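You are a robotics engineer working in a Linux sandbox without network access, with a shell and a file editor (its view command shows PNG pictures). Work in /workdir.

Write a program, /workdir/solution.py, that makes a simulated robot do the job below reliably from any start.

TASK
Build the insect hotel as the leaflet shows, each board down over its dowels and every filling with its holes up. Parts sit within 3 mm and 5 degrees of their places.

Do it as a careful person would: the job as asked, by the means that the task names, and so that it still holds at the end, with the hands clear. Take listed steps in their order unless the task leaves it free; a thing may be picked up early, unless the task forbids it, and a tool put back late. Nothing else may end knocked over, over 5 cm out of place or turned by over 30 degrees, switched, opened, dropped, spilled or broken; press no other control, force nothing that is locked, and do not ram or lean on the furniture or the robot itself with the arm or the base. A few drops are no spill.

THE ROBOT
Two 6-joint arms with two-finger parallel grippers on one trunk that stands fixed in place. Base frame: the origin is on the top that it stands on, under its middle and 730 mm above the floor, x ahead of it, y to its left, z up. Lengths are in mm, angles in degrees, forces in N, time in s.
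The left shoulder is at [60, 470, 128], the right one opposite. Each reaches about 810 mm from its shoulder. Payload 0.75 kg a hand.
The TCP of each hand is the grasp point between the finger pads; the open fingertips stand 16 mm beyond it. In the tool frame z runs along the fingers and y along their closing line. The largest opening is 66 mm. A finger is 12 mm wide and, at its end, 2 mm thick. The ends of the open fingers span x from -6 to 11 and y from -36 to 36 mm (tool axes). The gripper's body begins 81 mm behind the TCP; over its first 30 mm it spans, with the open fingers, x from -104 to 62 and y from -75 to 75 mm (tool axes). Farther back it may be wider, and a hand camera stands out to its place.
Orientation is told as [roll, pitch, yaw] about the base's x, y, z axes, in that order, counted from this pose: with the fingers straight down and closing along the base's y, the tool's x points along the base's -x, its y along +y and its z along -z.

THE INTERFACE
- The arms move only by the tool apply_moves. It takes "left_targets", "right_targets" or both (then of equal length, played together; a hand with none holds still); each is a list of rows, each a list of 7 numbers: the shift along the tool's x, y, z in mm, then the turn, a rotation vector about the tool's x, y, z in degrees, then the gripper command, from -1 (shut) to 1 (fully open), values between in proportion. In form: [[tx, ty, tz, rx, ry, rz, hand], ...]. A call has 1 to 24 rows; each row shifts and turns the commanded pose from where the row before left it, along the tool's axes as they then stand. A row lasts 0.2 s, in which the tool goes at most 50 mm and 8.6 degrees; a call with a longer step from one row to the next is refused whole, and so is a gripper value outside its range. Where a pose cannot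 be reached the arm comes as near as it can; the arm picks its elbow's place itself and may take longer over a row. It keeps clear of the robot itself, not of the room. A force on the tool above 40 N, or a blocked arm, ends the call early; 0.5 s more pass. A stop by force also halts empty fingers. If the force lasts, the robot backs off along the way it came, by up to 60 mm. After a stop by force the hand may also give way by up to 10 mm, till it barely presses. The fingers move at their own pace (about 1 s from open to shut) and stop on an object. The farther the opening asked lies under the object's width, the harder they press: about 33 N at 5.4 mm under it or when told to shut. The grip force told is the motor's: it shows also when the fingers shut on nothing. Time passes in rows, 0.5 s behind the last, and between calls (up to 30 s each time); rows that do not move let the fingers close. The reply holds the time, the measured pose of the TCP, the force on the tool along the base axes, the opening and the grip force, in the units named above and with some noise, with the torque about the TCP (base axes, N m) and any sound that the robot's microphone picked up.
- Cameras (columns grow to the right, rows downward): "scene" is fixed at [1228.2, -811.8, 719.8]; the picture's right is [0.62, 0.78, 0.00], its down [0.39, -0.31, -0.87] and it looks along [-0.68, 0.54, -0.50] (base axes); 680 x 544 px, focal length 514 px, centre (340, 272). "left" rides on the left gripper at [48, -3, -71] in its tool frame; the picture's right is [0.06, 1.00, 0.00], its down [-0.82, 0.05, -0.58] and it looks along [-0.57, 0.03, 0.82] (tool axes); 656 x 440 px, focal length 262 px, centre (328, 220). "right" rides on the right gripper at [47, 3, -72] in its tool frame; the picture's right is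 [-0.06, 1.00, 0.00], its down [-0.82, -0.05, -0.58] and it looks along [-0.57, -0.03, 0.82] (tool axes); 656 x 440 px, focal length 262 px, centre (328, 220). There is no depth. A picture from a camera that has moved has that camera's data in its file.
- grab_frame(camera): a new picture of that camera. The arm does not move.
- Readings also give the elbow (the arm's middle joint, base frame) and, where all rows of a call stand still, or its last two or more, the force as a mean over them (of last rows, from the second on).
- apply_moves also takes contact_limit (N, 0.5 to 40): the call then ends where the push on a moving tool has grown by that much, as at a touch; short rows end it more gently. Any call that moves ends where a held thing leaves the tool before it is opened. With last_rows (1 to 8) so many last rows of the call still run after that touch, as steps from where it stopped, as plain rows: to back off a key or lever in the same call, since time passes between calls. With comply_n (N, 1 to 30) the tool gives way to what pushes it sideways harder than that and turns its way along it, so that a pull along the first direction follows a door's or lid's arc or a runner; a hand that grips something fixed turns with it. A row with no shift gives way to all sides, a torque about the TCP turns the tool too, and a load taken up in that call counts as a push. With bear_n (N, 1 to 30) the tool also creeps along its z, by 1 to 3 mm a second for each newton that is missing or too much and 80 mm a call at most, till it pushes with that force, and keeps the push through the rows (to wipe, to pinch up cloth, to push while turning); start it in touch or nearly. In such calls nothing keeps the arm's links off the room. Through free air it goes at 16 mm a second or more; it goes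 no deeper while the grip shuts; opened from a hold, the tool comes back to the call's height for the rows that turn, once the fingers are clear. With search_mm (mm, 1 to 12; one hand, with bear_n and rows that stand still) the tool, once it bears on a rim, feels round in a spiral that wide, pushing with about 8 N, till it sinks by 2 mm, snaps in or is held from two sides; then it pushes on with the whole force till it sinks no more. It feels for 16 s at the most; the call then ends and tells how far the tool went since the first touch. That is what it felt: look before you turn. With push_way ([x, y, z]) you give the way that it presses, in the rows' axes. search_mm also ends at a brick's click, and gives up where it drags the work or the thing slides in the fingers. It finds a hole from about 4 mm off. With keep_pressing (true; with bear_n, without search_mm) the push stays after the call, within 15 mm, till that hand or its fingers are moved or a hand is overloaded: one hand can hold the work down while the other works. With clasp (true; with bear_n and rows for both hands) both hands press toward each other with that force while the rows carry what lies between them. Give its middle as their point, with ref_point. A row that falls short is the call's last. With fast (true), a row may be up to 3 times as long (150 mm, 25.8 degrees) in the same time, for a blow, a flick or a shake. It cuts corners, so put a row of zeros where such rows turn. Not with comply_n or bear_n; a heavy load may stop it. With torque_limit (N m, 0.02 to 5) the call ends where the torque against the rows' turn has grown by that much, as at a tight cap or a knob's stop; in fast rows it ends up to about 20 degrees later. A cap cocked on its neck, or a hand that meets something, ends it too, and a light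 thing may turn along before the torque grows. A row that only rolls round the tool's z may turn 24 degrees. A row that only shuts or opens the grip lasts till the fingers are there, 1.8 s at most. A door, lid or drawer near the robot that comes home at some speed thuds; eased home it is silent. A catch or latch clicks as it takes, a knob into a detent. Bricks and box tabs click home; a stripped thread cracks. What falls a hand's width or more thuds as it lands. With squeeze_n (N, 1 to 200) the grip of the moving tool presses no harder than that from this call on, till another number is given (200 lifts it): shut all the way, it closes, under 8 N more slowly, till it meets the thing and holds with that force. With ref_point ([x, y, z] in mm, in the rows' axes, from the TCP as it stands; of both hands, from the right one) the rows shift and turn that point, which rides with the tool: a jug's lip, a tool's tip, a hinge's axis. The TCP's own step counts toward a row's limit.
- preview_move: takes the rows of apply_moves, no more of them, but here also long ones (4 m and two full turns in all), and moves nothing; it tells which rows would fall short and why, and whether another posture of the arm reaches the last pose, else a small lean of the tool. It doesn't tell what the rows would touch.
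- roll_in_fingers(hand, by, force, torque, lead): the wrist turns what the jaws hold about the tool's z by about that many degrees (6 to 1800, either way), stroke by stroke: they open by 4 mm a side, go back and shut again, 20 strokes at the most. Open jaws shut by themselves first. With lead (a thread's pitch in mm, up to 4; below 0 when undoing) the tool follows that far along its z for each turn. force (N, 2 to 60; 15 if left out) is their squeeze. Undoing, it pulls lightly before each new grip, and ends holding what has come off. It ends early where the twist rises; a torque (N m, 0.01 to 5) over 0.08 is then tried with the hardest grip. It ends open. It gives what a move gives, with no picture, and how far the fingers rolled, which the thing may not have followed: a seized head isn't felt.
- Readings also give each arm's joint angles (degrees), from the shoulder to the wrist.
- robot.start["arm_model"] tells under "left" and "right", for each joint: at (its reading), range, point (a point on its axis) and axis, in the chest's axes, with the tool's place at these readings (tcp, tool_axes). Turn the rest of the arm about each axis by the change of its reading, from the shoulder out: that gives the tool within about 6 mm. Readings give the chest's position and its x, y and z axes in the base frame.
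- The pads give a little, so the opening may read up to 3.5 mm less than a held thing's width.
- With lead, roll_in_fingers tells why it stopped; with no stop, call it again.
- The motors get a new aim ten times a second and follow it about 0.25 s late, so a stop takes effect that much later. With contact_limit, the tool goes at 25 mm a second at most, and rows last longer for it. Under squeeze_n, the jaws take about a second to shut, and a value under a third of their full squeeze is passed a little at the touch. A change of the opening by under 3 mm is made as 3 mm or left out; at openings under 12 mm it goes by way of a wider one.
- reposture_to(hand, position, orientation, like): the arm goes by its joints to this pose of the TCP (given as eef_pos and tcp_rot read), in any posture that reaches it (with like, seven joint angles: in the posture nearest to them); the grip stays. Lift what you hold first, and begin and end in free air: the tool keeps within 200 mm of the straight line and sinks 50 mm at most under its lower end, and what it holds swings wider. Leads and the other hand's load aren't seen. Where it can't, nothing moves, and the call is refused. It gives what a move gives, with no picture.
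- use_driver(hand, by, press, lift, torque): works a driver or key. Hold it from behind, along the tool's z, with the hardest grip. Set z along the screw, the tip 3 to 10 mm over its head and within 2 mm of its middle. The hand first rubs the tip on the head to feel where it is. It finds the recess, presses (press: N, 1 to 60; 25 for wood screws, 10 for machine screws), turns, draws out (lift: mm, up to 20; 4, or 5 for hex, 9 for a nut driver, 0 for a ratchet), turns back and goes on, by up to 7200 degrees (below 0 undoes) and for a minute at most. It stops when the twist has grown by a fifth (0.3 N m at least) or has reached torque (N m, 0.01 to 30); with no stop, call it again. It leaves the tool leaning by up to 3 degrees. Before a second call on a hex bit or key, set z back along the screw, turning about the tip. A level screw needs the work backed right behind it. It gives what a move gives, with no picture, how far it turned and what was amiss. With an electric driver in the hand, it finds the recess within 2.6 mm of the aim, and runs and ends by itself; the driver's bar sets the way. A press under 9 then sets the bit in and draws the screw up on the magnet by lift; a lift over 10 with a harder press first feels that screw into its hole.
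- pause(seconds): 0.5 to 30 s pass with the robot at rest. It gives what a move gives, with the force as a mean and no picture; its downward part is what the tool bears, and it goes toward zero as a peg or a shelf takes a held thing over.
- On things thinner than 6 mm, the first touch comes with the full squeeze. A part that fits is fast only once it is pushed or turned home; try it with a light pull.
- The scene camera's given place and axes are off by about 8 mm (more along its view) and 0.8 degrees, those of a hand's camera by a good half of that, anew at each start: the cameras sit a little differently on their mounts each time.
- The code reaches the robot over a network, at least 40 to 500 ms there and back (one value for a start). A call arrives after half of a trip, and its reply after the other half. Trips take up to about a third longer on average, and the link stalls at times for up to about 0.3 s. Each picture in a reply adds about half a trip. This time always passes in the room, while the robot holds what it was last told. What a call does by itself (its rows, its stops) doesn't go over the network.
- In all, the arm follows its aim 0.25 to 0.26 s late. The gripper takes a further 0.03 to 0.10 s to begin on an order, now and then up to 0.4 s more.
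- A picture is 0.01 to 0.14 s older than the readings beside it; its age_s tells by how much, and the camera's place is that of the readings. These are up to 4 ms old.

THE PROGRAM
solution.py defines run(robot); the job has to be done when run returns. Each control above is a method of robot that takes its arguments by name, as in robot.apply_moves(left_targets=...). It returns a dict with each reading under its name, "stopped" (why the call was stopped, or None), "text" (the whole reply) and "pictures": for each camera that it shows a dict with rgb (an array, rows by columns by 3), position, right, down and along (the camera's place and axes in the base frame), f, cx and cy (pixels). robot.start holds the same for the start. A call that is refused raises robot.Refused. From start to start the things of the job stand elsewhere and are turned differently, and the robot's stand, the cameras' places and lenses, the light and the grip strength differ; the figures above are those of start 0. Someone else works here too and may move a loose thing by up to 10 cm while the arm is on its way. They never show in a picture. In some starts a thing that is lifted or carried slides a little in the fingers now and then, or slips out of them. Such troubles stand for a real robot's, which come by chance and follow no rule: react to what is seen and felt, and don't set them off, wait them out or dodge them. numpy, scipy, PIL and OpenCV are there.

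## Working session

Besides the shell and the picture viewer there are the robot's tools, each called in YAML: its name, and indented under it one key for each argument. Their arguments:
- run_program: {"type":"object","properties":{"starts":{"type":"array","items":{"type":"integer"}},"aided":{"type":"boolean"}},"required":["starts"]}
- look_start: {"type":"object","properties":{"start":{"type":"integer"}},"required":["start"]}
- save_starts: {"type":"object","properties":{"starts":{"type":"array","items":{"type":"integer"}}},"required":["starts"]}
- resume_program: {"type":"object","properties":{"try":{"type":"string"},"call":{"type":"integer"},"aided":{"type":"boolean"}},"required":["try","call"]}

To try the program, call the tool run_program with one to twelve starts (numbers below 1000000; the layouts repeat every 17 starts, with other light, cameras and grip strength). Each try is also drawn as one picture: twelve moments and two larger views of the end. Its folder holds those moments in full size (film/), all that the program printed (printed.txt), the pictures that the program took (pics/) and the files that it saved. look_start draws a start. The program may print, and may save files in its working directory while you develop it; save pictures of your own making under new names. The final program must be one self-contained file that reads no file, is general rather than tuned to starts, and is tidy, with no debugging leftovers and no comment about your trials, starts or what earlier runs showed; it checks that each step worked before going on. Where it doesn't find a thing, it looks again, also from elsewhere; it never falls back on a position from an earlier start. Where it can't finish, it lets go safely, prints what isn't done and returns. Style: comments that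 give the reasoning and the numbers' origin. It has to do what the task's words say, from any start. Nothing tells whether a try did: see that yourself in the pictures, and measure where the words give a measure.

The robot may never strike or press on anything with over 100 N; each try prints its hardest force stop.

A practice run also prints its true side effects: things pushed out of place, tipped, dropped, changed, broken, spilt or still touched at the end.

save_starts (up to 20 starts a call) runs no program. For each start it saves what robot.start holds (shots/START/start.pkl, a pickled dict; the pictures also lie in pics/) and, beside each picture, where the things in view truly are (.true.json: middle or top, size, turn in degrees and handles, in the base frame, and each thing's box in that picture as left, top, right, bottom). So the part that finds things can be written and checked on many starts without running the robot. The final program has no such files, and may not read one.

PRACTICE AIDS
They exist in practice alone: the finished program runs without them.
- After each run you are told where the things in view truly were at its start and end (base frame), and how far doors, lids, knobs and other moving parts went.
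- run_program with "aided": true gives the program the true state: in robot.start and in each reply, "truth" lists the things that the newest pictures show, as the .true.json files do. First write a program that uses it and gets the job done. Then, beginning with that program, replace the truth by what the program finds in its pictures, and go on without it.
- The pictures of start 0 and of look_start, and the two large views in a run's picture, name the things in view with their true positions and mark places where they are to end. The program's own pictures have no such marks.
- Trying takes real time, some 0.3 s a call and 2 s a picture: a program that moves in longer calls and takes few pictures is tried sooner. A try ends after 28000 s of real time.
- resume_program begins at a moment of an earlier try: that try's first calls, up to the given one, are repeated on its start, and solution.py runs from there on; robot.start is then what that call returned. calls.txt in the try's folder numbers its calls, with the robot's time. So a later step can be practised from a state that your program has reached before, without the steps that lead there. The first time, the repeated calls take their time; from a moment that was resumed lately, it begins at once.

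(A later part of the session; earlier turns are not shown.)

```bash
cd /workdir; cat src/35_parts.py src/40_find.py
```

```text
# ---------------------------------------------------------------------------------------------
# The kit. Sizes were measured on the parts; each shape has its origin in the middle of its foot.
# The hotel's frame lies under the middle cross board, on the bench, with y towards the gable.
# ---------------------------------------------------------------------------------------------

THICK = 12.0            # of all boards; the dowels stand as high again
MAT = 9.0               # the height of the two mats on which the parts stand
RACK, TRAY = rectangle(256, 286), rectangle(256, 256)
BOARDS = {'side': (131.4, 55, 'pine'), 'cross': (118, 55, 'pine'), 'divider': (52, 55, 'pine'),
          'ceiling': (144, 55, 'red'), 'long roof': (130.2, 64, 'green'), 'short roof': (117.5, 64, 'green')}
# The leaflet's steps 2 to 6, in their order: the places of the boards.
WALLS = [*[('side', flat(x, -6, 90, THICK)) for x in (-66, 66)],
         *[('cross', flat(0, y, 0, THICK)) for y in (-66, 0)],
         *[('divider', flat(0, y, 90, THICK)) for y in (-33, 33)],
         ('ceiling', flat(0, 66, 0, THICK)),
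         ('long roof', flat(-41.7, 111.9, 45, THICK)), ('short roof', flat(46.25, 107.35, -45, THICK))]
# Steps 7 to 10. The four cells are 54 mm square; the log has 2 mm to spare all round in the gable.
FILLINGS = [*[('block', flat(x, x, 0, THICK)) for x in (-33, 33)],
            *[('brick', flat(-33, 33 + y, 0, THICK)) for y in (13.5, -13.5)],
            *[('reeds', flat(33 + x, -33 + y, 0, THICK)) for x in (-13.5, 13.5) for y in (-13.5, 13.5)],
            ('log', flat(0, 102, 0, THICK))]
GOALS = WALLS + FILLINGS
BASE = [[(-79.4, -77.8), (79.4, -77.8), (79.4, 69.5), (-79.4, 69.5)],
        [(-79.9, 52), (79.9, 52), (97.6, 69.5), (0, 167.4), (-97.6, 69.5)]]
BASE_OUTLINE = np.array([BASE[0][0], BASE[0][1], *BASE[1][1:], BASE[1][0]])
MIDDLE = np.array([0, 32, 0])       # of the smallest circle round the back board


def dowels(kind, T):
    """A board's two dowels stand 13 mm from its ends."""
    return place(T, np.outer([-1, 1], X) * (BOARDS[kind][0] / 2 - 13))[:, :2]


def dowel(at):
    rings = ((3.1, THICK), (3.1, 21.7), (1.9, 2 * THICK))
    return Solid([(*p, z) for r, z in rings for p in circle(r, 12, at)], 'pine')


def grid(xs, ys, z):
    return [(x, y, z) for x in xs for y in ys]


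SIZES = {kind: np.array([length, THICK, height]) for kind, (length, height, _) in BOARDS.items()}
SIZES.update(block=np.array([53.0, 53, 50]), brick=np.array([53.0, 26, 50]),
             reeds=np.array([26.0, 26, 50]), log=np.array([57.0, 57, 50]))
ROUND = ('reeds', 'log')
SHAPES = {kind: Shape([prism(rectangle(length, THICK), 0, height, paint, step=3)],
                      holes=np.c_[dowels(kind, np.eye(4)), [0, 0]])
          for kind, (length, height, paint) in BOARDS.items()}
SHAPES.update(
    block=Shape([prism(rectangle(53, 53), 0, 50, 'block', step=3)], holes=grid((-16.5, 0, 16.5), (-16.5, 0, 16.5), 50)),
    brick=Shape([prism(rectangle(53, 26), 0, 50, 'brick', step=3)], holes=grid((-18.2, -6.1, 6.1, 18.2), (-5.5, 5.5), 50)),
    reeds=Shape([prism(circle(13, 20), 0, 50, 'sleeve', top='cane', step=3)]),
    # The log's bark is 2 mm thick, so its bright top is a little smaller than the log.
    log=Shape([Solid([(*p, z) for r, z in ((28.5, 0.7), (28.5, 47.5), (26.3, 50)) for p in circle(r, 32)],
                     'bark', 'grain', 3.5)], holes=[(0, 0, 50)]))


def drilled(kind, radii):
    """A filling with the rims of its holes, which show from near by."""
    shape = SHAPES[kind]
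    holes = [50 * Z] if kind in ROUND else shape.holes
    return Shape(shape.solids, [(hole + radius * np.r_[way, 0], np.cross(Z, np.r_[way, 0]), Z, (0.05, 0.1, -0.4))
                                for hole, radius in zip(holes, radii) for way in circle(1, 8)], shape.holes)


CLOSE_UP = dict(SHAPES, block=drilled('block', [3, 4, 3, 4, 4, 4, 3, 4, 3]), brick=drilled('brick', [2.7] * 8),
                reeds=drilled('reeds', [3]), log=drilled('log', [3.7]))
# In its cell the outline of a block or brick is not to be told from the rims of the walls, but its holes are.
BUILT_IN = dict(CLOSE_UP, **{kind: Shape([], CLOSE_UP[kind].drawn) for kind in ('block', 'brick')})


def moved(solid, T):
    copy = Solid.__new__(Solid)
    copy.points, copy.centre = place(T, solid.points), place(T, solid.centre)
    copy.radius, copy.tints = solid.radius, solid.tints
    normals = solid.planes[:, :3] @ T[:3, :3].T
    copy.planes = np.c_[normals, solid.planes[:, 3] - normals @ T[:3, 3]]
    copy.edges = solid.edges @ T[:3, :3].T + np.outer([1, 0, 0, 0], T[:3, 3])
    return copy


def bare_dowels(built):
    return [at for kind, T in WALLS[len(built):] for at in dowels(kind, T)]


def hotel_shape(built):
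    """The back board with the parts that are built in, and the dowels that are still bare."""
    solids = [prism(outline, 0, THICK, 'back') for outline in BASE]
    solids += [moved(solid, part.T) for part in built for solid in part.shape.solids]
    return Shape(solids + [dowel(at) for at in bare_dowels(built)])


BARE = hotel_shape([])
# The leaflet is a 420 x 300 mm card that leans back by 30 degrees on two gussets, over a flap on the bench.
LEAN = rot('Y', -30) @ Z
CARD = [y * Y + h * LEAN + t * (rot('Y', -30) @ X) for y in (-210, 210) for h in (0, 300) for t in (0, -3)]
FOOTPRINT = rectangle(190, 420) - [95, 0]
GUSSETS = [p + y * Y for p in (-3 * X, -180 * X, 234 * LEAN) for y in (-127, 127)]
LEAFLET = Shape([Solid(CARD, 'card', step=10), Solid(GUSSETS, 'card', step=50), prism(FOOTPRINT, 0, 2, 'card', step=50)])

# A finger, with y counted from its inner face: the three straight edges that its camera sees
# against the room, and two hulls that cover all of it.
FINGER_EDGES = [[(8.33, 2.19, 16.73), (16.85, 17.83, -22.92)], [(-1.43, 0, 16.68), (8.22, 0, 16.56)],
                [(-18.04, 4.25, -33.96), (-1.33, 0, 16.86)]]
FINGER_HULLS = [[(8.3, 0, 16.7), (8.3, 2.2, 16.7), (-1.4, 0, 16.8), (-1.4, 2.2, 16.8), (20, 4.4, -39),
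                 (20, 23.5, -37), (-23.5, 5.5, -50), (-20, 24, -50)],
                [(20, 4.4, -39), (23, 28, -40), (21, 34, -52), (12, 95, -56), (-40, 95, -50), (-40, 5.5, -56)]]


def both_fingers(points, gap):
    return [(np.array(points) + gap / 2 * Y) * (1, side, 1) for side in (1, -1)]


def finger_edges(gap):
    drawn = []
    for edge in FINGER_EDGES:
        for side, ends in zip((1, -1), both_fingers(edge, gap)):
            drawn += [(p, d, unit(MOUNT['left'][:3, 3] - p), side * np.array([0.05, 0.08, 0.3]))
                      for p, d in strokes(*ends, 2.0)]
    return Shape([], drawn)


class Stance:
    """A way in which a part rests: the patch of it that shows from above, and the poses that look so."""

    def __init__(self, kind, R):
        size, solid = SIZES[kind], SHAPES[kind].solids[0]
        length, width, height = abs(R @ size)
        self.kind, self.upright = kind, R[2, 2] > 0.5
        self.outline, self.height, self.period = rectangle(length, width), height, 180
        self.tint = solid.tints[(solid.planes[:, :3] @ R[2]).argmax()]
        if kind in ROUND and self.upright:
            self.outline, self.period = circle(length / 2, 12), 1
        elif kind in ROUND:
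            self.height = height / 2
        rest = pose(height / 2 * Z - R @ (size[2] / 2 * Z), R)
        if self.upright:
            self.rests = [rest, pose(height * Z, rot('X', 180))]
        else:
            self.rests = [flat(0, 0, yaw) @ rest for yaw in range(0, 360, 90 if abs(length - width) < 5 else 180)]


STANCES = [Stance(kind, R) for kind, size in SIZES.items()
           for R in [np.eye(3), rot('YZ', (90, 90)), rot('Y', 90)][:2 if size[0] == size[1] else 3]]


# ---------------------------------------------------------------------------------------------
# Finding things anywhere: the pictures are laid flat at the height of a thing's top, where that
# top has its true outline and the same place in all of them.
# ---------------------------------------------------------------------------------------------

class Plan:
    """A square patch of the bench as a grid; columns run along x and rows along y."""

    def __init__(self, centre, span, cell):
        self.cell, self.corner = cell, np.array(centre[:2], float) - span
        steps = np.arange(0, 2 * span, cell)
        self.xy = np.dstack(np.meshgrid(steps, steps)) + self.corner

    def tints(self, view, z):
        uv, depth = view.project(np.dstack([self.xy, np.full(self.xy.shape[:2], z)]))
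        return tint(sample(view.rgb, uv)) - np.float32(view.balance), view.shows(uv, depth)

    def cells(self, xy):
        return (np.asarray(xy)[..., :2] - self.corner) / self.cell


def colour_cast(view, centre):
    """The commonest colour around the work, nearest to that of wood, is the bench's."""
    tints, seen = Plan(centre, 350, 4).tints(view, 0)
    tints, mode = tints[seen], PAINT['bench']
    for width in [0.12] * 4 + [0.04] * 8:
        weights = np.exp(-0.5 * (norm(tints[:, :2] - mode[:2], axis=1) / width)**2) + 1e-12
        mode = np.average(tints, 0, weights)
    return mode - PAINT['bench']


def evidence(plan, views, stance, ground):
    """Maps of how surely each cell has the colour of this top, and an edge of it facing each of 16 ways."""
    paint, z, inside, edges, count = stance.tint, ground + stance.height, 0, 0, 0.5
    # A flat top is lit better than what lies beside it; the other tops are darker than the bench.
    light = 20 if stance.kind not in ROUND or paint[2] > PAINT['bench'][2] else -10
    ways = circle(1, 16).astype(np.float32)
    for view in views:
        tints, seen = plan.tints(view, z)
        seen = cv2.erode(seen.astype(np.uint8), np.ones((3, 3))).astype(np.float32)
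        distance = unlike(cv2.GaussianBlur(tints, (0, 0), 0.7), paint)
        field = cv2.GaussianBlur(light * tints[..., 2] - np.minimum(distance, 4), (0, 0), 0.8)
        slope = np.dstack([cv2.Sobel(field, cv2.CV_32F, *d) for d in ((1, 0), (0, 1))]) / -8
        size = norm(slope, axis=2, keepdims=True) + 1e-6
        edges = edges + seen[..., None] * np.minimum(size / 0.3, 1) * np.maximum(slope @ ways.T / size, 0)**6
        inside = inside + seen * np.exp(-0.5 * (distance / 1.5)**2)
        count = count + seen
    return inside / count, np.moveaxis(edges / count[..., None], 2, 0).copy()


def spot(plan, maps, stance, most):
    """The best matches of a stance's outline in the maps: (score, x, y, yaw)."""
    pad = int(norm(stance.outline, axis=1).max() / plan.cell) + 2
    inside, edges = np.pad(maps[0], pad), np.pad(maps[1], ((0, 0), (pad, pad), (pad, pad)))
    n = len(plan.xy)

    def read(image, point):
        column, row = np.round(point[:2] / plan.cell).astype(int) + pad
        return image[row:row + n, column:column + n]

    corners = np.c_[stance.outline, np.zeros(len(stance.outline))]
    sides = list(zip(corners, np.roll(corners, -1, 0)))
    best, best_yaw = np.zeros((n, n)), np.zeros((n, n))
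    for yaw in np.arange(0, stance.period, 100 / pad):
        R, rim, fill = rot('z', yaw), 0, 0
        for a, b in sides:
            # All sides weigh alike, so that a board's short ends tell its length.
            marks = strokes(R @ a, R @ b, max(norm(b - a) / 6, 5))
            facing = edges[round((bearing(marks[0][1]) - 90) / 22.5) % 16]
            rim = rim + sum(read(facing, p) for p, _ in marks) / len(marks)
            fill = fill + read(inside, R @ (0.35 * a + 0.35 * b)) + read(inside, R @ (0.45 * a + 0.1 * b))
        score = rim * fill / (2 * len(sides)**2)
        best_yaw[score > best] = yaw
        best = np.maximum(best, score)
    peaks = np.argwhere((best == cv2.dilate(best, np.ones((7, 7)))) & (best > 0.04))
    found = [(best[r, c], *plan.xy[r, c], best_yaw[r, c]) for r, c in peaks]
    return sorted(found, reverse=True)[:most]


def stamped(plan, votes, outline, yaws):
    """The poses, best first, at which an outline has the most votes inside and the fewest around it."""
    outline = np.pad(outline, ((0, 0), (0, 1)))
    middle, found = outline.mean(0), []
    half = int(norm(outline - middle, axis=1).max() / plan.cell) + 5
    for yaw in yaws:
        R, stamp = rot('z', yaw), np.zeros((2 * half + 1,) * 2, np.uint8)
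        cv2.fillPoly(stamp, [(((outline - middle) @ R.T)[:, :2] / plan.cell + half).round().astype(np.int32)], 1)
        score = cv2.filter2D(votes, -1, 2.0 * stamp - cv2.dilate(stamp, np.ones((9, 9))), borderType=cv2.BORDER_CONSTANT)
        row, column = np.unravel_index(score.argmax(), score.shape)
        found.append((score.max(), flat(*plan.xy[row, column] - (R @ middle)[:2], yaw)))
    peaks = [f for i, f in enumerate(found) if f[0] >= max(found[i - 1][0], found[(i + 1) % len(found)][0])]
    return [T for _, T in sorted(peaks, key=lambda f: -f[0])]


def find_base(view, centre):
    """The back board in a single picture whose camera may be some degrees off."""
    plan = Plan(centre, 330, 5)
    tints, seen = plan.tints(view, THICK)
    brown = (unlike(tints, 'back') < 1.6) & (tints[..., 2] < PAINT['bench'][2] - 0.08)
    fits = [Fit(Thing(BARE, T), [view], [], (30, 30, 30, 4, 4, 8), (14, 10, 6, 4, 2.5, 2))
            for T in stamped(plan, seen * (2.0 * brown - 1), BASE_OUTLINE, range(0, 360, 6))[:3]]
    return max(fits, key=lambda fit: fit.share * min(fit.count, 150))


def mat_votes(plan, views):
    """For each cell, from -1 where it shows the bench to 1 where it shows a blue-grey mat."""
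    blue = bench = 0
    for view in views:
        tints, seen = plan.tints(view, MAT)
        blue = blue + (seen & (unlike(tints, 'mat') < 2.2) & (tints[..., 2] < PAINT['bench'][2]))
        bench = bench + (seen & (unlike(tints, 'bench') < 1.5))
    return (2 * blue - bench) / np.maximum(2 * blue + bench, 1)


def spot_mats(views, centre):
    """Roughly where the two mats lie, from the robot's right to its left."""
    plan = Plan(centre, 560, 5)
    share = np.maximum(mat_votes(plan, views), 0)
    for view in views:
        # The boards hide much of their mat, so the green of the roof boards counts for it too.
        tints, seen = plan.tints(view, 40)
        share += 3 / len(views) * (seen & (unlike(tints, 'green') < 2.2))
    share = cv2.GaussianBlur(share, (0, 0), 20)
    share[norm(plan.xy - centre[:2], axis=2) > 450] = 0
    places = []
    for _ in range(2):
        places.append(np.r_[plan.xy[np.unravel_index(share.argmax(), share.shape)], 0])
        share[norm(plan.xy - places[-1][:2], axis=2) < 350] = -1
    return sorted(places, key=lambda p: p[1])


def find_mat(views, centre, outline):
    plan = Plan(centre, 300, 4)
    mat = Thing(Shape([prism(outline, 0, MAT, 'mat', step=8)]),
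                stamped(plan, mat_votes(plan, views), outline, range(0, 180, 3))[0], 'mat')
    fit = Fit(mat, views, [], (6, 6, 0.1, 0.01, 0.01, 3), (10, 6, 4))
    mat.T = fit.T
    return mat if fit.share > 0.15 else None


def fit_fingers(picture, mount, gap):
    """How the camera truly sits on the tool, from the outline of the fingers."""
    high = pose(1000 * Z)
    view, fingers = View(picture, high @ mount), Thing(finger_edges(gap), high)
    points, _, across, change = view.marks(fingers, [])
    light = cv2.GaussianBlur(tint(view.rgb)[..., 2], (0, 0), 2.5)
    slope = np.dstack([cv2.Sobel(light, cv2.CV_32F, *d) for d in ((1, 0), (0, 1))])
    sideways = np.arange(-10, 10.1, 0.8)
    shifts = np.stack(np.meshgrid(sideways, sideways, np.arange(-20, 21, 2)), -1).reshape(-1, 3) @ mount[:3, :3].T
    uv = view.project(place(high, points) + shifts[:, None])[0]
    score = np.clip((sample(slope, uv) * across).sum(2) * np.sign(change[:, 2]), -0.15, 0.15).mean(1)
    fingers.T = shifted(high, shifts[score.argmax()])
    fit = Fit(fingers, [view], [], (5, 5, 5, 0.4, 0.4, 0.4), (6, 4, 2.5), prior=high)
    fit.T = inv(view.T) @ fit.T
    return fit


def whitener(info, shift, angle):
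    """Scales a twist to units of its error, given a fit's information and what the model leaves out."""
    covariance = inv(info + 1e-4 * np.eye(6)) + np.diag(np.repeat([shift, angle], 3)**2)
    return inv(np.linalg.cholesky(covariance))


def calibrate(arms, sightings, hotel):
    """Sets the arms' joint offsets and camera mounts so that all sightings of the hotel agree.

    A sighting is (arm, joint readings, the hotel's pose in the camera's frame, information).
    Returns the hotel's pose and each sighting's misfit in units of its error.
    """
    scales = [whitener(info, 0.5, 0.12) for *_, info in sightings]
    finger_scales = [whitener(arm.fingers.info, 0.1, 0.02) for arm in arms]

    def unpack(x):
        for arm, part in zip(arms, x[3:].reshape(-1, 12)):
            arm.offsets, arm.mount = part[:6], nudged(MOUNT[arm.side], part[6:])
        return flat(*x[:3])

    def misfits(x):
        T = unpack(x)
        rows = [scale @ offset(seen, inv(arm.pose_at(q) @ arm.mount) @ T)
                for (arm, q, seen, _), scale in zip(sightings, scales)]
        rows += [scale @ offset(arm.fingers.T, inv(arm.mount)) for arm, scale in zip(arms, finger_scales)]
        # The readings are some degrees off, the mounts some millimetres and tenths of a degree.
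        return np.r_[np.ravel(rows), (x[3:].reshape(-1, 12) / ([2] * 6 + [2.6, 2.6, 5] + [0.35] * 3)).ravel()]

    x = np.r_[hotel[:2, 3], bearing(hotel[:, 0]),
              np.ravel([np.r_[arm.offsets, offset(MOUNT[arm.side], arm.mount)] for arm in arms])]
    x = least_squares(misfits, x, loss='soft_l1', f_scale=2, max_nfev=25).x
    return unpack(x), misfits(x)[:6 * len(sightings)].reshape(-1, 6)


def overlap(a, b):
    """How far two things reach into each other."""
    def core(thing):
        solid = thing.shape.solids[0]
        return place(thing.T, np.concatenate([solid.centre + k * (solid.edges[::3, 0] - solid.centre) for k in (0.5, 1)]))
    if norm(a.T[:2, 3] - b.T[:2, 3]) > 260:
        return -100.0
    return max(depth_in([a], core(b)).max(), depth_in([b], core(a)).max())


class Reading:
    """One explanation of what stands at a place, judged in each picture by its edges and its holes."""

    def __init__(self, kind, T, views, others):
        self.thing = thing = Thing(SHAPES[kind], T, kind)
        lean = 1.5 if kind in BOARDS else 5
        thing.T = Fit(thing, views, others, (4, 4, 3, lean, lean, 4), (5, 3, 2)).T
        # The cameras' places are a little off, each in its own way.
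        fits = [Fit(thing, [view], others, (1, 1, 1, 0.3, 0.3, 0.3), (3, 2)) for view in views]
        found = np.concatenate([fit.found for fit in fits])
        self.count = sum(fit.count for fit in fits)
        self.share = len(found) / max(self.count, 1)
        self.holes = np.concatenate([view.holes(thing, others) for view in views])
        # From afar holes are easily missed, so one that shows outweighs three that don't.
        self.worth = 2 * len(found) - self.count + 13 * self.holes.sum() - 3 * len(self.holes)
        # Boards of a kind differ in nothing but their length, so both ends have to show.
        self.whole = all((found[:, 0] * end > 0.45 * SIZES[kind][0]).sum() > 3 for end in (1, -1)) or kind not in BOARDS
        foot = place(thing.T, thing.shape.solids[0].points)[:, 2].min()
        self.good = self.share > 0.6 and self.count > 25 and self.whole and -6 < foot < MAT + 7


def readings(stance, T, views, others):
    """The best explanation by a stance: any way round, and if need be leaning, as on a mat's edge."""
    def best(poses):
        return max((Reading(stance.kind, P, views, others) for P in poses), key=lambda reading: reading.worth)
    reading = best([T @ stance.rests[0]])
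    if stance.upright and stance.kind not in BOARDS and 0.3 < reading.share < 0.85:
        top = place(T, stance.height * Z)
        leaning = best([twisted(T, np.r_[0, 0, 0, T[:3, :2] @ way, ], top) for way in circle(14, 4)])
        reading = max(reading, leaning, key=lambda r: r.worth)
    if reading.share > 0.35 and len(SHAPES[stance.kind].holes) and not (len(reading.holes) and reading.holes.all()):
        base = reading.thing.T @ inv(stance.rests[0])
        reading = max(reading, best([base @ rest for rest in stance.rests]), key=lambda r: r.worth)
    return reading


def survey(views, wanted, known, centre, span, stances=STANCES):
    """Finds up to wanted[kind] parts of each kind that are not among the known things."""
    plan, maps, guesses = Plan(centre, span, 2), {}, []
    mats = [thing for thing in known if thing.kind == 'mat']
    solid = [thing for thing in known if thing.kind != 'mat']
    for stance in stances:
        for ground in (0, MAT) if wanted.get(stance.kind) else ():
            key = tuple(stance.tint), ground + stance.height
            if key not in maps:
                maps[key] = evidence(plan, views, stance, ground)
            for score, x, y, yaw in spot(plan, maps[key], stance, 8):
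                on_mat = depth_in(mats, [(x, y, MAT / 2)])[0] > 0 or depth_in(mats, place(
                    flat(x, y, yaw), np.c_[stance.outline, [MAT / 2] * len(stance.outline)])).mean() > 0
                if not mats or on_mat == (ground > 0):
                    T = flat(x, y, yaw, ground)
                    guesses.append((score, stance, T, Thing(SHAPES[stance.kind], T @ stance.rests[0])))
    guesses.sort(key=lambda guess: -guess[0])
    found = []
    while guesses:
        # The best guess competes with those that would take its place.
        first = guesses[0]
        rivals = [g for g in guesses if g[0] > 0.5 * first[0] and overlap(g[3], first[3]) > 4][:5]
        guesses = [g for g in guesses[1:] if all(g is not rival for rival in rivals)]
        options = [readings(stance, T, views, found + known) for _, stance, T, _ in rivals]
        options = [r for r in options if r.good and all(overlap(r.thing, other) < 2.5 for other in found + solid)]
        if options:
            reading = max(options, key=lambda r: r.worth)
            found.append(reading.thing)
            reading.thing.score = (first[0], reading.share, reading.count, reading.worth)
            guesses = [g for g in guesses if overlap(g[3], reading.thing) < 4]
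        if all(sum(thing.kind == kind for thing in found) >= n for kind, n in wanted.items()):
            break
    return found


def find_leaflet(views, guess, span, swing):
    """The pose, so near to a guess, at which the leaflet's outline has white inside and wood outside; and its score."""
    rims = []
    for way, depth in ((LEAN, 300), (-X, 190)):
        rims += [(y * Y + h * way, way * np.sign(1 - 2 * bool(h))) for y in np.linspace(-190, 190, 8) for h in (0, depth)]
        rims += [(y * Y + h * way, -np.sign(y) * Y) for y in (-210, 210) for h in np.arange(20, depth, 45)]
    points, inward = np.swapaxes(rims, 0, 1)
    maps = []
    for view in views:
        tints = cv2.GaussianBlur(tint(view.rgb), (0, 0), 1) - view.balance
        white = (unlike(tints, 'card') < 2.2) & (tints[..., 2] > PAINT['bench'][2] - 0.15)
        maps.append([cv2.GaussianBlur(np.float32(mask), (0, 0), 1.2) for mask in (white, unlike(tints, 'bench') < 1.5)])
    T = guess
    for reach, cell, angle, step, gap in ((span, 12, swing, 3, 15), (15, 3, 3, 1, 6 + span / 50)):
        spots, found = np.pad(Plan(T[:2, 3], reach, cell).xy.reshape(-1, 1, 2), ((0, 0), (0, 0), (0, 1))), []
        for yaw in bearing(T[:, 0]) + np.arange(-angle, angle + 0.1, step):
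            # Where the pictures tell nothing, the guess holds.
            score = -(norm(spots[:, 0] - guess[:3, 3], axis=1) + 3 * abs(wrap(yaw - bearing(guess[:, 0])))) * 5 / span
            for view, (white, wood) in zip(views, maps):
                (inner, depth), (outer, _) = (view.project(spots + place(flat(0, 0, yaw), points + k * inward)) for k in (gap, -gap))
                votes = sample(white, inner) * sample(wood, outer) - 0.5 * sample(wood, inner)
                score = score + (votes * view.shows(inner, depth)).sum(1)
            found.append((score.max(), flat(*spots[score.argmax(), 0, :2], yaw)))
        score, T = max(found, key=lambda f: f[0])
    return T, score


def refit(thing, views, others, spread, radii=(10, 6, 3, 2), doubt=0.0):
    """Fits a thing where it is expected; if that fails, from guesses around that place too."""
    best = Fit(thing, views, others, spread, radii, doubt=doubt)
    others = [o for o in others if o is not thing]
    for times in (1.5, 3):
        if best.share > 0.6:
            break
        for twist in np.r_[np.diag(spread), -np.diag(spread)] * times:
            if abs(twist).max() >= 2:
                fit = Fit(Thing(thing.shape, nudged(thing.T, twist)), views, others, spread, radii, doubt=doubt)
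                if fit.share * min(fit.count, best.count + 5) > (best.share + 0.03) * best.count:
                    best = fit
    return best


def hunt(thing, view, others):
    """Fits a large thing that may have been pushed some way across the bench."""
    others = [o for o in others if o is not thing]
    tints = cv2.GaussianBlur(tint(view.rgb), (0, 0), 2)
    shifts = np.pad(Plan((0, 0), 130, 5).xy.reshape(-1, 1, 2), ((0, 0), (0, 0), (0, 1)))
    found = []
    for yaw in range(-60, 61, 4):
        T = twisted(thing.T, np.r_[0, 0, 0, 0, 0, yaw], place(thing.T, thing.shape.solids[0].centre))
        points, _, across, change = (part[::3] for part in view.marks(Thing(thing.shape, T), []))
        uv, depth = view.project(place(T, points) + shifts)
        if len(points):
            step = ((sample(tints, uv + 3 * across) - sample(tints, uv - 3 * across)) * unit(change)).sum(2)
            score = (np.clip(step, -0.15, 0.15) * view.shows(uv, depth)).sum(1)
            found.append((score.max(), shifted(T, shifts[score.argmax(), 0])))
    guesses = [thing.T] + [T for _, T in sorted(found, key=lambda f: -f[0])[:4]]
    fits = [Fit(Thing(thing.shape, T), [view], others, (8, 8, 3, 0.7, 0.7, 4), (10, 6, 3, 2)) for T in guesses]
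    return max(fits, key=lambda fit: fit.share * min(fit.count, 150))
```

```bash
cd /workdir; cat src/50_move.py src/55_plan.py
```

```text
# ---------------------------------------------------------------------------------------------
# Moving an arm
# ---------------------------------------------------------------------------------------------

# Friction lets each joint trail its command by about this many degrees, whichever way it turns.
PLAY = np.array([0.22, 1.25, 0.55, 0.35, 0.45, 0.3])
# How stiff the joints are, in N mm a degree.
STIFFNESS = np.array([750, 3200, 3000, 200, 600, 200])
# The gripper's body as the task describes it, and the post in the middle of the robot.
OUTLINE = rectangle(166, 150) - [21, 0]
BODY = np.array([(*p, z) for a, b in zip(OUTLINE, np.roll(OUTLINE, 1, 0)) for p, _ in strokes(a, b, 9) for z in (-81, -111)]
                + grid(np.linspace(-104, 62, 9), np.linspace(-75, 75, 9), -81))
CORNERS = np.array(grid((-104, 62), (-75, 75), -81) + grid((-1.4, 8.3), (0,), 16.7))
POST = Thing(Shape([prism(circle(52, 8), 0, 110, 'finger'), prism(circle(25, 8), 0, 900, 'finger', step=300)]), np.eye(4))


def finger_cloud():
    """Points all over a finger: its blade tapers from the carriage to the tip."""
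    tip, root = np.array(FINGER_HULLS[0])[[0, 1, 3, 2]], np.array(FINGER_HULLS[0])[[4, 5, 7, 6]]
    rings = [tip + k * (root - tip) for k in (0, 0.08, 0.17, 0.28, 0.4, 0.55, 0.7, 0.85, 1)]
    carriage = [(x, y, z) for x in (-24, 0, 23) for y in (5, 20, 34) for z in (-50, -68)] + [(23, 28, -40)]
    return np.concatenate(rings + [(r + np.roll(r, 1, 0)) / 2 for r in rings] + [carriage])


FINGER = finger_cloud()


def hand_points(gap):
    return np.concatenate([BODY, *both_fingers(FINGER, gap)])


class Trouble(Exception):
    """A step did not work."""


class Arm:
    """One arm, moved in true coordinates: its readings are corrected by what its camera saw."""

    def __init__(self, robot, side):
        self.robot, self.side = robot, side
        self.offsets = np.zeros(6)          # true joint angles minus read ones
        self.mount = MOUNT[side].copy()     # true place of the camera on the tool
        self.fingers = None                 # the fit of the fingers that this place rests on
        self.balance = np.zeros(3)          # this camera's colour cast
        self.way = np.zeros(6)              # the way in which each joint turned last
        self.gap = WIDE                     # commanded opening
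        self.held = None                    # the thing in the fingers, posed in the tool's frame
        self.read(robot.start)
        self.aim = self.q.copy()            # commanded joint angles
        self.told_mount = inv(self.T) @ camera_pose(robot.start['pictures'][side])

    def read(self, reply):
        # The pose is told ten times as finely as the joint angles, so they are derived from it.
        R = rot('ZYX', reply[self.side + '_tcp_rot'][::-1]) @ DOWN
        self.q = joints(self.side, pose(reply[self.side + '_eef_pos'], R))
        self.opening = reply[self.side + '_opening']
        self.force = np.array(reply[self.side + '_ft_force'])

    # --- What the arm can do ---

    def pose_at(self, q):
        return limb(self.side, q + self.offsets)[2]

    def joints_for(self, T):
        return joints(self.side, T) - self.offsets

    @property
    def T(self):
        return self.pose_at(self.q)

    def heading(self, point):
        return bearing(np.asarray(point)[:2] - SHOULDER[self.side][:2])

    def strain(self, T, slack=0):
        """How awkward one or many tool poses are; infinite beyond a joint's range or under the bench top."""
        q = self.joints_for(T)
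        low = (T[..., 2, :3] @ CORNERS.T).min(-1) + T[..., 2, 3]
        fine = ((LOWEST - slack < q) & (q < HIGHEST + slack)).all(-1) & (low > 1 - 2 * slack) & (outreach(q) > 110 - 4 * slack)
        stretched = np.maximum(LOWEST + 14 - q, 0)[..., [2, 4]].sum(-1)
        return np.where(fine, stretched + 0.04 * abs(q[..., [3, 5]]).sum(-1), np.inf)

    def reaches(self, T, slack=0):
        return np.isfinite(self.strain(T, slack))

    def clearance(self, q, things, gap=None, load=False):
        """The least distance of hand, links and, if asked, the held thing from the things and the bench."""
        elbow, wrist, T = limb(self.side, q + self.offsets)
        points = hand_points(self.gap or self.opening if gap is None else gap)
        if load and self.held:
            points = np.r_[points, place(self.held.T, self.held.shape.edges[::3, 0])]
        points = place(T, points)
        # The links as balls. The upper arm runs straight up to its crank, 60 mm behind the elbow.
        crank = SHOULDER[self.side] + 300 * rot('ZY', (q + self.offsets)[:2])[:, 2]
        balls = np.concatenate([np.linspace(SHOULDER[self.side], crank, 12)[3:], np.linspace(elbow, wrist, 8),
                                np.linspace(wrist, T[:3, 3], 5)[1:2]])
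        radii = np.array([28] * 7 + [45, 50, 58, 45] + [35] * 5 + [42, 42])
        return min(points[:, 2].min(), -depth_in(things, points).max(), (-depth_in(things, balls, 90) - radii).min())

    # --- Moves ---

    def send(self, aims, **options):
        """Commands these joint angles one after the other."""
        rows, here = [], limb(self.side, self.aim)[2]
        for aim in aims:
            size = twist_to(here, limb(self.side, aim)[2])
            # A row may go 50 mm and 8.6 degrees.
            parts = int(max(norm(size[:3]) / 44, norm(size[3:]) / 7.5, abs(aim - self.aim).max() / 9)) + 1
            for q in np.linspace(self.aim, aim, parts + 1)[1:]:
                there = limb(self.side, q)[2]
                rows.append([*map(float, offset(here, there)), float(2 * self.gap / WIDE - 1)])
                here = there
            self.aim = np.array(aim)
        for first in range(0, len(rows), 24):
            reply = self.robot.apply_moves(**{self.side + '_targets': rows[first:first + 24]}, **options)
            self.read(reply)
            stopped = reply['stopped'] or ('out of reach' if 'out of reach' in reply['text'] else None)
            if stopped:
                self.way, self.aim = np.zeros(6), self.q.copy()
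                raise Trouble(f'the {self.side} arm stopped: {stopped}')

    def follow(self, path, rest=1, tie=1.0, push=None):
        """Leads the joints along a path, commanding each ahead by its play and by what a push needs.

        Rows are relative, so in free air this share of the miss at the end is taken to be the command's.
        """
        aims, last = [], self.q
        for q in path:
            self.way = np.where(abs(q - last) > 0.02, np.sign(q - last), self.way)
            if not aims and tie and abs(last + PLAY * self.way - self.aim).max() > 0.1:
                aims.append(last + PLAY * self.way)
            aims.append(q + PLAY * self.way + (0 if push is None else self.bend(q, push)))
            last = q
        self.send(aims + aims[-1:] * rest)
        self.aim = self.aim + tie * (self.q + PLAY * self.way - self.aim)

    def levers(self, q):
        """How far each joint moves the fingertips, in mm a degree."""
        return np.array([place(self.pose_at(q + 0.1 * e), TIP) - place(self.pose_at(q), TIP) for e in np.eye(6)]) / 0.1

    def bend(self, q, force):
        """How far the joints give way when the tool pushes with this force."""
        return np.degrees(self.levers(q)) @ force / STIFFNESS

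    def veer(self, shift):
        """A joint step for a small shift sideways. It spares shoulder and elbow, whose play would lift the hand."""
        return np.linalg.pinv(self.levers(self.q)[:, :2].T * [1, 0, 0, 1, 1, 0]) @ shift[:2]

    def line(self, A, B, step):
        twist = twist_to(A, B)
        n = int(max(norm(twist[:3]) / step, norm(twist[3:]) / (step / 5))) + 1
        return [self.joints_for(twisted(A, twist * (i + 1) / n)) for i in range(n)]

    def swing(self, a, b):
        twist = twist_to(self.pose_at(a), self.pose_at(b))
        n = int(max(norm(twist[:3]) / 36, norm(twist[3:]) / 6.3, abs(b - a).max() / 8)) + 1
        return list(np.linspace(a, b, n + 1)[1:])

    def slide(self, T, step=12.0, **options):
        """Goes straight to a pose."""
        if not self.reaches(T, 8):
            raise Trouble(f'the {self.side} arm does not reach')
        self.follow(self.line(self.T, T, step), **options)

    def ascent(self, T, height):
        """Joint angles for lifting the tool; where the reach ends, the whole arm turns up about its shoulder."""
        path = [self.joints_for(T)]
        for z in np.linspace(0, height, int(height / 15) + 2)[1:]:
            if self.reaches(shifted(T, z * Z), 4):
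                path.append(self.joints_for(shifted(T, z * Z)))
            else:
                short = T[2, 3] + z - self.pose_at(path[-1])[2, 3]
                path.append(path[-1] - np.eye(6)[1] * np.degrees(short / norm((T[:3, 3] - SHOULDER[self.side])[:2])))
        return path[1:]

    def above(self, T, height):
        return self.pose_at(self.ascent(T, height)[-1])

    def rise(self, height):
        self.follow(self.ascent(self.T, height))

    def raised(self, q, angle):
        """The whole arm turned up about its shoulder, but with the wrist kept away from the waist's axis."""
        up = q - angle * np.eye(6)[1]
        out = max(min(outreach(q), 150) - outreach(up), 0) * rot('Z', q[0] + self.offsets[0]) @ X
        return np.clip(np.r_[self.joints_for(shifted(self.pose_at(up), out))[:3], q[3:]], LOWEST - 8, HIGHEST + 8)

    def travel(self, T, things, rest=2):
        """Swings to a pose, with the arm raised on the way by as much as it takes to stay clear."""
        a, b = self.q, self.joints_for(T)
        margin = min(25, self.clearance(a, things, load=True) - 1, self.clearance(b, things, load=True) - 1)
        routes = []
        for lift in (0, 4, 8, 14, 22, 32, 45, 60):
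            stops = [a, b] if lift == 0 else [a, self.raised(a, lift), self.raised(b, lift), b]
            path = [q for u, v in zip(stops, stops[1:]) for q in self.swing(u, v)]
            routes.append((min(self.clearance(q, things, load=True) for q in path), path))
            if routes[-1][0] >= margin:
                break
        room, path = max(routes, key=lambda route: route[0])
        if room < min(margin, 3) - 3:
            raise Trouble(f'no clear way for the {self.side} arm')
        self.follow(path, rest)

    def settle(self, T, within, tries):
        """Comes to rest exactly at a pose, with every joint's play taken up for going on downward.

        As on a machine tool, each try backs off and comes in alike, so the last miss can be taken off.
        A small miss is as much chance as bias, and only half of it is.
        """
        goal = self.joints_for(T)
        going = self.joints_for(shifted(T, -10 * Z)) - goal
        way = np.where(abs(going) > 0.05, np.sign(going), np.where(self.way == 0, 1, self.way))
        back = way * (0.15 + 0.35 * PLAY)
        for attempt in range(tries):
            if self.miss(T) < within and (self.way == way).all():
                break
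            self.follow([goal - back, goal - back, goal - back / 2, goal], rest=2, tie=0.5 if attempt else 0.8)

    def miss(self, T):
        """How far the held thing's foot, or else the fingertips, are from where T puts them; height counts less."""
        points = place(self.held.T, self.held.shape.foot) if self.held else TIP[None]
        return norm((place(self.T, points) - place(T, points)) * [1, 1, 0.25], axis=1).max()

    def sink(self, depth, step=6.0):
        """Goes straight down from a settled pose for as long as the tool follows; tells whether it got there."""
        start, lead = self.T, self.aim - self.q
        for down in np.linspace(0, depth, math.ceil(depth / step) + 1)[1:]:
            aim = self.joints_for(shifted(start, -down * Z)) + lead
            self.send([(self.aim + aim) / 2, aim, aim])
            # The arm yields about 1.5 mm to each newton, and scatters by 1 mm in free air.
            if self.T[2, 3] - (start[2, 3] - down) > 4.5:
                return False
        return True

    def relax(self):
        """Takes the strain out of the arm, so that it does not spring when it lets go."""
        self.send([self.q])
        self.way = np.zeros(6)

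    def grip(self, gap, **options):
        self.gap = gap
        self.send([self.aim], **options)

    # --- Pictures ---

    def snap(self):
        """A picture, and the joint readings that go with it."""
        picture = self.robot.grab_frame(camera=self.side)['pictures'][self.side]
        self.q = joints(self.side, camera_pose(picture) @ inv(self.told_mount))
        return picture, self.q, self.opening

    def view(self, picture, q, opening):
        T = self.pose_at(q)
        view = View(picture, T @ self.mount, self.balance)
        for hull in FINGER_HULLS:
            for points in both_fingers(hull, opening):
                view.hide(place(T, points))
        return view

    def look(self):
        return self.view(*self.snap())

    def vantage(self, target, distance, things, swing=0, tilt=0, spin=0):
        """The pose nearest to the wish from which the target shows just above the fingertips."""
        wishes = itertools.product((0, 8, 16, 24, 32, 40), (1, 0.6, 0.2), (1, 1.25, 1.6, 2))
        for more, part, times in sorted(wishes, key=lambda w: w[0] + 30 * (1 - w[1]) + 60 * (w[2] - 1)):
            R = rot('ZYZ', (self.heading(target) + part * swing, 180 - tilt - more, spin))
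            T = pose(target - R @ place(self.mount, times * distance * unit((0, -0.25, 1))), R)
            if self.reaches(T, -4) and self.clearance(self.joints_for(T), things, load=True) > 25:
                return T
        return None


# ---------------------------------------------------------------------------------------------
# Planning. The arms reach the whole bench only with the hand leaning outward, so a part may have to
# be put down and taken anew on its way, and the hotel is drawn towards the arm that works on it.
# ---------------------------------------------------------------------------------------------

def let_go_height(kind):
    """The fingers have no room in a cell, so a filling is let go when it is at least this far in."""
    return 0 if kind in BOARDS else 28 if kind == 'log' else 22


class Grips:
    """The ways to pinch a kind of part: tool poses T in its frame, with widths and costs.

    Those that can put it into the hotel have a family; within one they differ only by the part's symmetry.
    """

    def __init__(self, kind):
        size, rows, families = SIZES[kind], [], {}
        frames = [rot('Z', yaw) for yaw in range(0, 360, 15 if kind in ROUND else 90)]
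        for R in frames + ([] if kind in ROUND else [rot('X', 90), rot('X', -90)]):
            length, width, height = size if kind in ROUND else abs(size @ R).round(1)
            if width > WIDE - 1.5:
                continue
            middle = pose(size[2] / 2 * Z, R)
            for tilt, depth in itertools.product(range(-180, 180, 10), (14, 27)):
                way = rot('Y', -tilt) @ -Z
                inside = 0.5 / max(abs(way[0]) / length, abs(way[2]) / height)
                tip = -way * max(inside - depth, 0)
                if kind in ROUND:
                    tip[0] = 3 * way[0]     # past the axis, or the fingers would squeeze it out
                rows.append((middle @ tool(tip, 0, tilt), width, 10 + 0.4 * norm(tip), -1))
            if R[2, 2] > 0.5 and (kind not in BOARDS or width == THICK):
                for tilt, (x, depth, cost) in itertools.product(range(0, 46, 5), self.pinches(kind, length)):
                    tip = np.array([x + (kind in ROUND) * tilt / 15, 0, height / 2 - depth])
                    family = families.setdefault((width, tilt, cost), len(families))
                    rows.append((middle @ tool(tip, 0, tilt), width, 0.3 * abs(tilt - 20) + cost, family))
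        self.T, self.width, self.cost, self.family = map(np.array, zip(*rows))

    @staticmethod
    def pinches(kind, length):
        """Where to pinch a part's top: how far from its middle, how deep, and at what cost."""
        if kind in BOARDS:
            # So near to its end that the camera sees that end.
            near = min(34 - length / 2, 0)
            return [(near, 15, 0), (near - 10, 15, 8), (near - 4, 9, 12)]
        return [(0, 10, 0)] + [(-12, 10, 14)] * bool(kind not in ROUND and length > 30)


GRIPS = {kind: Grips(kind) for kind in SIZES}
# At the end of its reach the hand may come at a part a little askew: the closing fingers square it.
SKEWS = np.array([0, 5, -5, 10, -10, 15, -15, 21, -21])
SKEWED = np.array([twisted(np.eye(4), np.r_[0, 0, 0, skew, 0, 0], TIP) for skew in SKEWS])


def open_for(width):
    """The boards stand close together; the leaflet's thin card is known least well."""
    return min(WIDE, width + (11 if width == THICK else 16 if width > THICK else 40))


def put_strain(arm, kind, T, slack=0):
    """The strain of lowering a part into the hotel, for the tool poses at which it would sit."""
    return np.maximum(*(arm.strain(shifted(T, lift * Z), slack) for lift in (let_go_height(kind), 70)))


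@functools.cache
def fitting_grips(n):
    """The grips with which the hand has room among the earlier parts when it puts in the nth."""
    (kind, goal), grips = GOALS[n], GRIPS[GOALS[n][0]]
    earlier = [Thing(hotel_shape([Thing(SHAPES[kind], T) for kind, T in GOALS[:n]]), np.eye(4))]
    hands = shifted(goal, let_go_height(kind) * Z) @ grips.T
    return [g for g in np.flatnonzero(grips.family >= 0)
            if depth_in(earlier, place(hands[g], hand_points(grips.width[g] + 10))).max() < -2]


def put_costs(arm, n, hotel, things):
    """The cost of putting in the nth part by each grip, with the hotel at this pose among these things."""
    (kind, goal), fit = GOALS[n], fitting_grips(n)
    hands, costs = hotel @ goal @ GRIPS[kind].T, np.full(len(GRIPS[kind].T), np.inf)
    costs[fit] = put_strain(arm, kind, hands[fit])
    tall = [thing for thing in things if thing.kind not in SIZES and thing.kind != 'mat']
    for g in np.flatnonzero(np.isfinite(costs)):
        room = arm.clearance(arm.joints_for(shifted(hands[g], let_go_height(kind) * Z)), tall, WIDE)
        costs[g] += np.inf if room < 8 else max(20 - room, 0)
    return costs


class Move:
    """A part is taken by a grip, with a skew, and put at T: in the hotel if this is its last move."""

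    def __init__(self, part, cost, grip, skew, T, last):
        self.part, self.cost, self.grip, self.skew, self.T, self.last = part, cost, grip, skew, T, last


class Planner:
    """Finds a part's way to its goal, by way of resting poses at some free spots if need be."""

    def __init__(self, arm, part, goal, at_goal, spots, things):
        self.arm, self.part, self.goal, self.things = arm, part, goal, things
        self.grips = grips = GRIPS[part.kind]
        self.twins = np.where(grips.family[:, None] == grips.family, at_goal, np.inf).argmin(1)
        self.rests = np.array([flat(*spot[:2], yaw, spot[2]) @ stance.rests[0] for spot in spots for stance in STANCES
                               if stance.kind == part.kind for yaw in range(0, 360, 20)]).reshape(-1, 4, 4)
        at_rest = np.full((len(self.rests), len(grips.T)), np.inf)
        for costs, rest in zip(at_rest, self.rests):
            level = abs(grips.T[:, :3, 1] @ rest[2, :3]) < 0.1
            holds = rest @ grips.T[level]
            costs[level] = (arm.strain(shifted(holds, -4 * Z)) + arm.strain(holds, -3)
                            + grips.cost[level] + 30 * (1 - rest[2, 2]))
        # Working back from the goal: the cost of going on from each resting pose and grip, with so many moves to come.
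        self.onward = [np.where(grips.family[self.twins] == grips.family, at_goal[self.twins], np.inf)[None]]
        for _ in range(3):
            self.onward.append(at_rest + (at_rest + self.onward[-1].min(0, initial=np.inf)).min(1)[:, None])
        self.known = {}

    def room(self, T, g):
        return self.arm.clearance(self.arm.joints_for(T), self.things, open_for(self.grips.width[g]))

    def leads_on(self, rest, g, moves):
        if not np.isfinite(self.onward[moves][rest, g]) or self.room(self.rests[rest] @ self.grips.T[g], g) < 5:
            return False
        if (rest, moves) not in self.known:
            self.known[rest, moves] = self.cheapest(self.rests[rest], moves - 1)
        return self.known[rest, moves] is not None

    def cheapest(self, T, moves):
        """The best move from this pose after which so many more are needed, or None."""
        grips, best = self.grips, None
        picks = (T @ grips.T)[:, None] @ SKEWED
        # Fingers that close at a slant have to lever the part off the bench.
        totals = (self.arm.strain(picks) + 1.5 * abs(SKEWS) + 40 * abs(picks[..., 2, 1]) + 1000 * moves
                  + (grips.cost + self.onward[moves].min(0, initial=np.inf))[:, None])
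        for g, k in zip(*np.unravel_index(np.argsort(totals, None)[:500], totals.shape)):
            limit = best.cost if best else np.inf
            if totals[g, k] >= limit:
                break
            fingers = place(picks[g, k], np.concatenate(both_fingers(FINGER, open_for(grips.width[g]))))
            if depth_in([Thing(self.part.shape, T)], fingers).max() > -min(2, (WIDE - grips.width[g]) / 3):
                continue
            room = self.room(picks[g, k], g)
            cost = totals[g, k] + 5 * max(6 - room, 0)
            if room > 1.2 and cost < limit:
                if moves == 0:
                    best = Move(self.part, cost, g, k, self.goal @ grips.T[self.twins[g]] @ inv(grips.T[g]), True)
                for rest in np.argsort(self.onward[moves][:, g])[:12] if moves else ():
                    if self.leads_on(rest, g, moves):
                        best = Move(self.part, cost, g, k, self.rests[rest], False)
                        break
        return best

    def first_move(self):
        return next(filter(None, (self.cheapest(self.part.T, moves) for moves in range(4))), None)


class Floor:
    """The bench from above: how far each point is from the things and from the bench's edge."""

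    def __init__(self, centre, bench, things, overhang):
        self.plan = Plan(centre, 640, 5)
        taken = np.zeros(self.plan.xy.shape[:2], np.uint8)
        for thing in things:
            for solid in thing.shape.solids:
                self.paint(taken, place(thing.T, solid.points))
        for shoulder in SHOULDER.values():
            self.paint(taken, circle(110, 16, shoulder[:2]))
        top = self.paint(np.zeros_like(taken), bench)
        self.room = np.minimum(self.distance(1 - taken), self.distance(top) - self.distance(1 - top) + overhang)

    def paint(self, image, points):
        return cv2.fillConvexPoly(image, cv2.convexHull(self.plan.cells(points).round().astype(np.int32)), 1)

    def distance(self, mask):
        return self.plan.cell * cv2.distanceTransform(mask, cv2.DIST_L2, 5) - self.plan.cell / 2

    def routes(self, T, outline, turning):
        """The poses to which an outline at T can be dragged, the cost of getting there, and each one's forerunner.

        The floor's centre is the point that it turns about. The grid has steps of 10 mm, which cost 10,
        and of 7.5 degrees, whose cost is given.
        """
        centre, steps, yaws = self.plan.corner + 640, np.arange(-36, 37), np.arange(48) * 7.5
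        rim = np.array([p for a, b in zip(outline, np.roll(outline, 1, 0)) for p, _ in strokes(a, b, 10)] + list(outline))
        turned = np.array([twisted(T, np.r_[0, 0, 0, 0, 0, yaw], np.r_[centre, 0]) for yaw in yaws])
        room = np.full((48, 73, 73), np.inf)
        for layer, P in zip(room, turned):
            for column, row in self.plan.cells(place(P, np.c_[rim, 0 * rim[:, 0]])).round().astype(int):
                np.minimum(layer, self.room[row - 72:row + 73:2, column - 72:column + 73:2], out=layer)
        free = np.pad(room[:, 1:-1, 1:-1] >= min(5, room[0, 36, 36]), ((0, 0), (1, 1), (1, 1)))
        number, nodes = np.cumsum(free).reshape(free.shape) - 1, np.argwhere(free)
        toll, links = 1 + (np.maximum(25 - room[free], 0) / 6)**2, []
        for step in itertools.product((-1, 0, 1), repeat=3):
            other = tuple(((nodes + step) % free.shape).T)
            here = np.flatnonzero(free[other])
            links.append((norm(np.multiply(step, (turning, 10, 10))) * toll[number[other][here]], here, number[other][here]))
        lengths, sources, ends = map(np.concatenate, zip(*links))
        cost, before = dijkstra(csr_matrix((lengths, (sources, ends)), (len(nodes),) * 2),
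                                indices=number[0, 36, 36], return_predecessors=True)
        poses = turned[nodes[:, 0]]
        poses[:, :2, 3] += 10 * steps[nodes[:, :0:-1]]
        return poses, cost + 10 * toll, before


def hotel_handles(built):
    """Where the hotel can be held for dragging, as (tool pose, width, cost): by two dowels or by a wall."""
    handles = []
    for a, b in itertools.permutations(bare_dowels(built), 2):
        if norm(a - b) < 51:
            for tilt in range(0, 56, 5):
                tip = np.r_[(a + b) / 2 + tilt / 30 * unit(b - a)[::-1] * [1, -1], THICK + 2 + tilt / 12]
                handles.append((tool(tip, bearing(b - a) - 90, tilt), norm(a - b) + 6))
    for part in built[:len(WALLS)]:
        length, _, height = SIZES[part.kind]
        for x, heading, tilt in itertools.product((-0.28, 0, 0.28) if length > 100 else (0,), (0, 180), range(0, 46, 5)):
            handles.append((part.T @ tool(np.array([x * length, 0, height - 15]), heading, tilt), THICK))
    hotel = [Thing(hotel_shape(built), np.eye(4))]
    return [(T, width, 0.1 * norm(T[:2, 3] - MIDDLE[:2]) - 10 * T[2, 2] + 500 * (width != THICK)) for T, width in handles
            if depth_in(hotel, place(T, hand_points(open_for(width)))).max() < -1.6]


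def leaflet_handles():
    """The card is pinched by its faces, at its top edge."""
    return [(pose(R=rot('Y', -30)) @ tool(np.array([-1.5, y, 277]), heading, tilt), 3.0, 0.2 * abs(y) + 0.2 * abs(tilt))
            for y in range(-180, 181, 30) for heading in (90, -90) for tilt in range(-30, 46, 15)]
```

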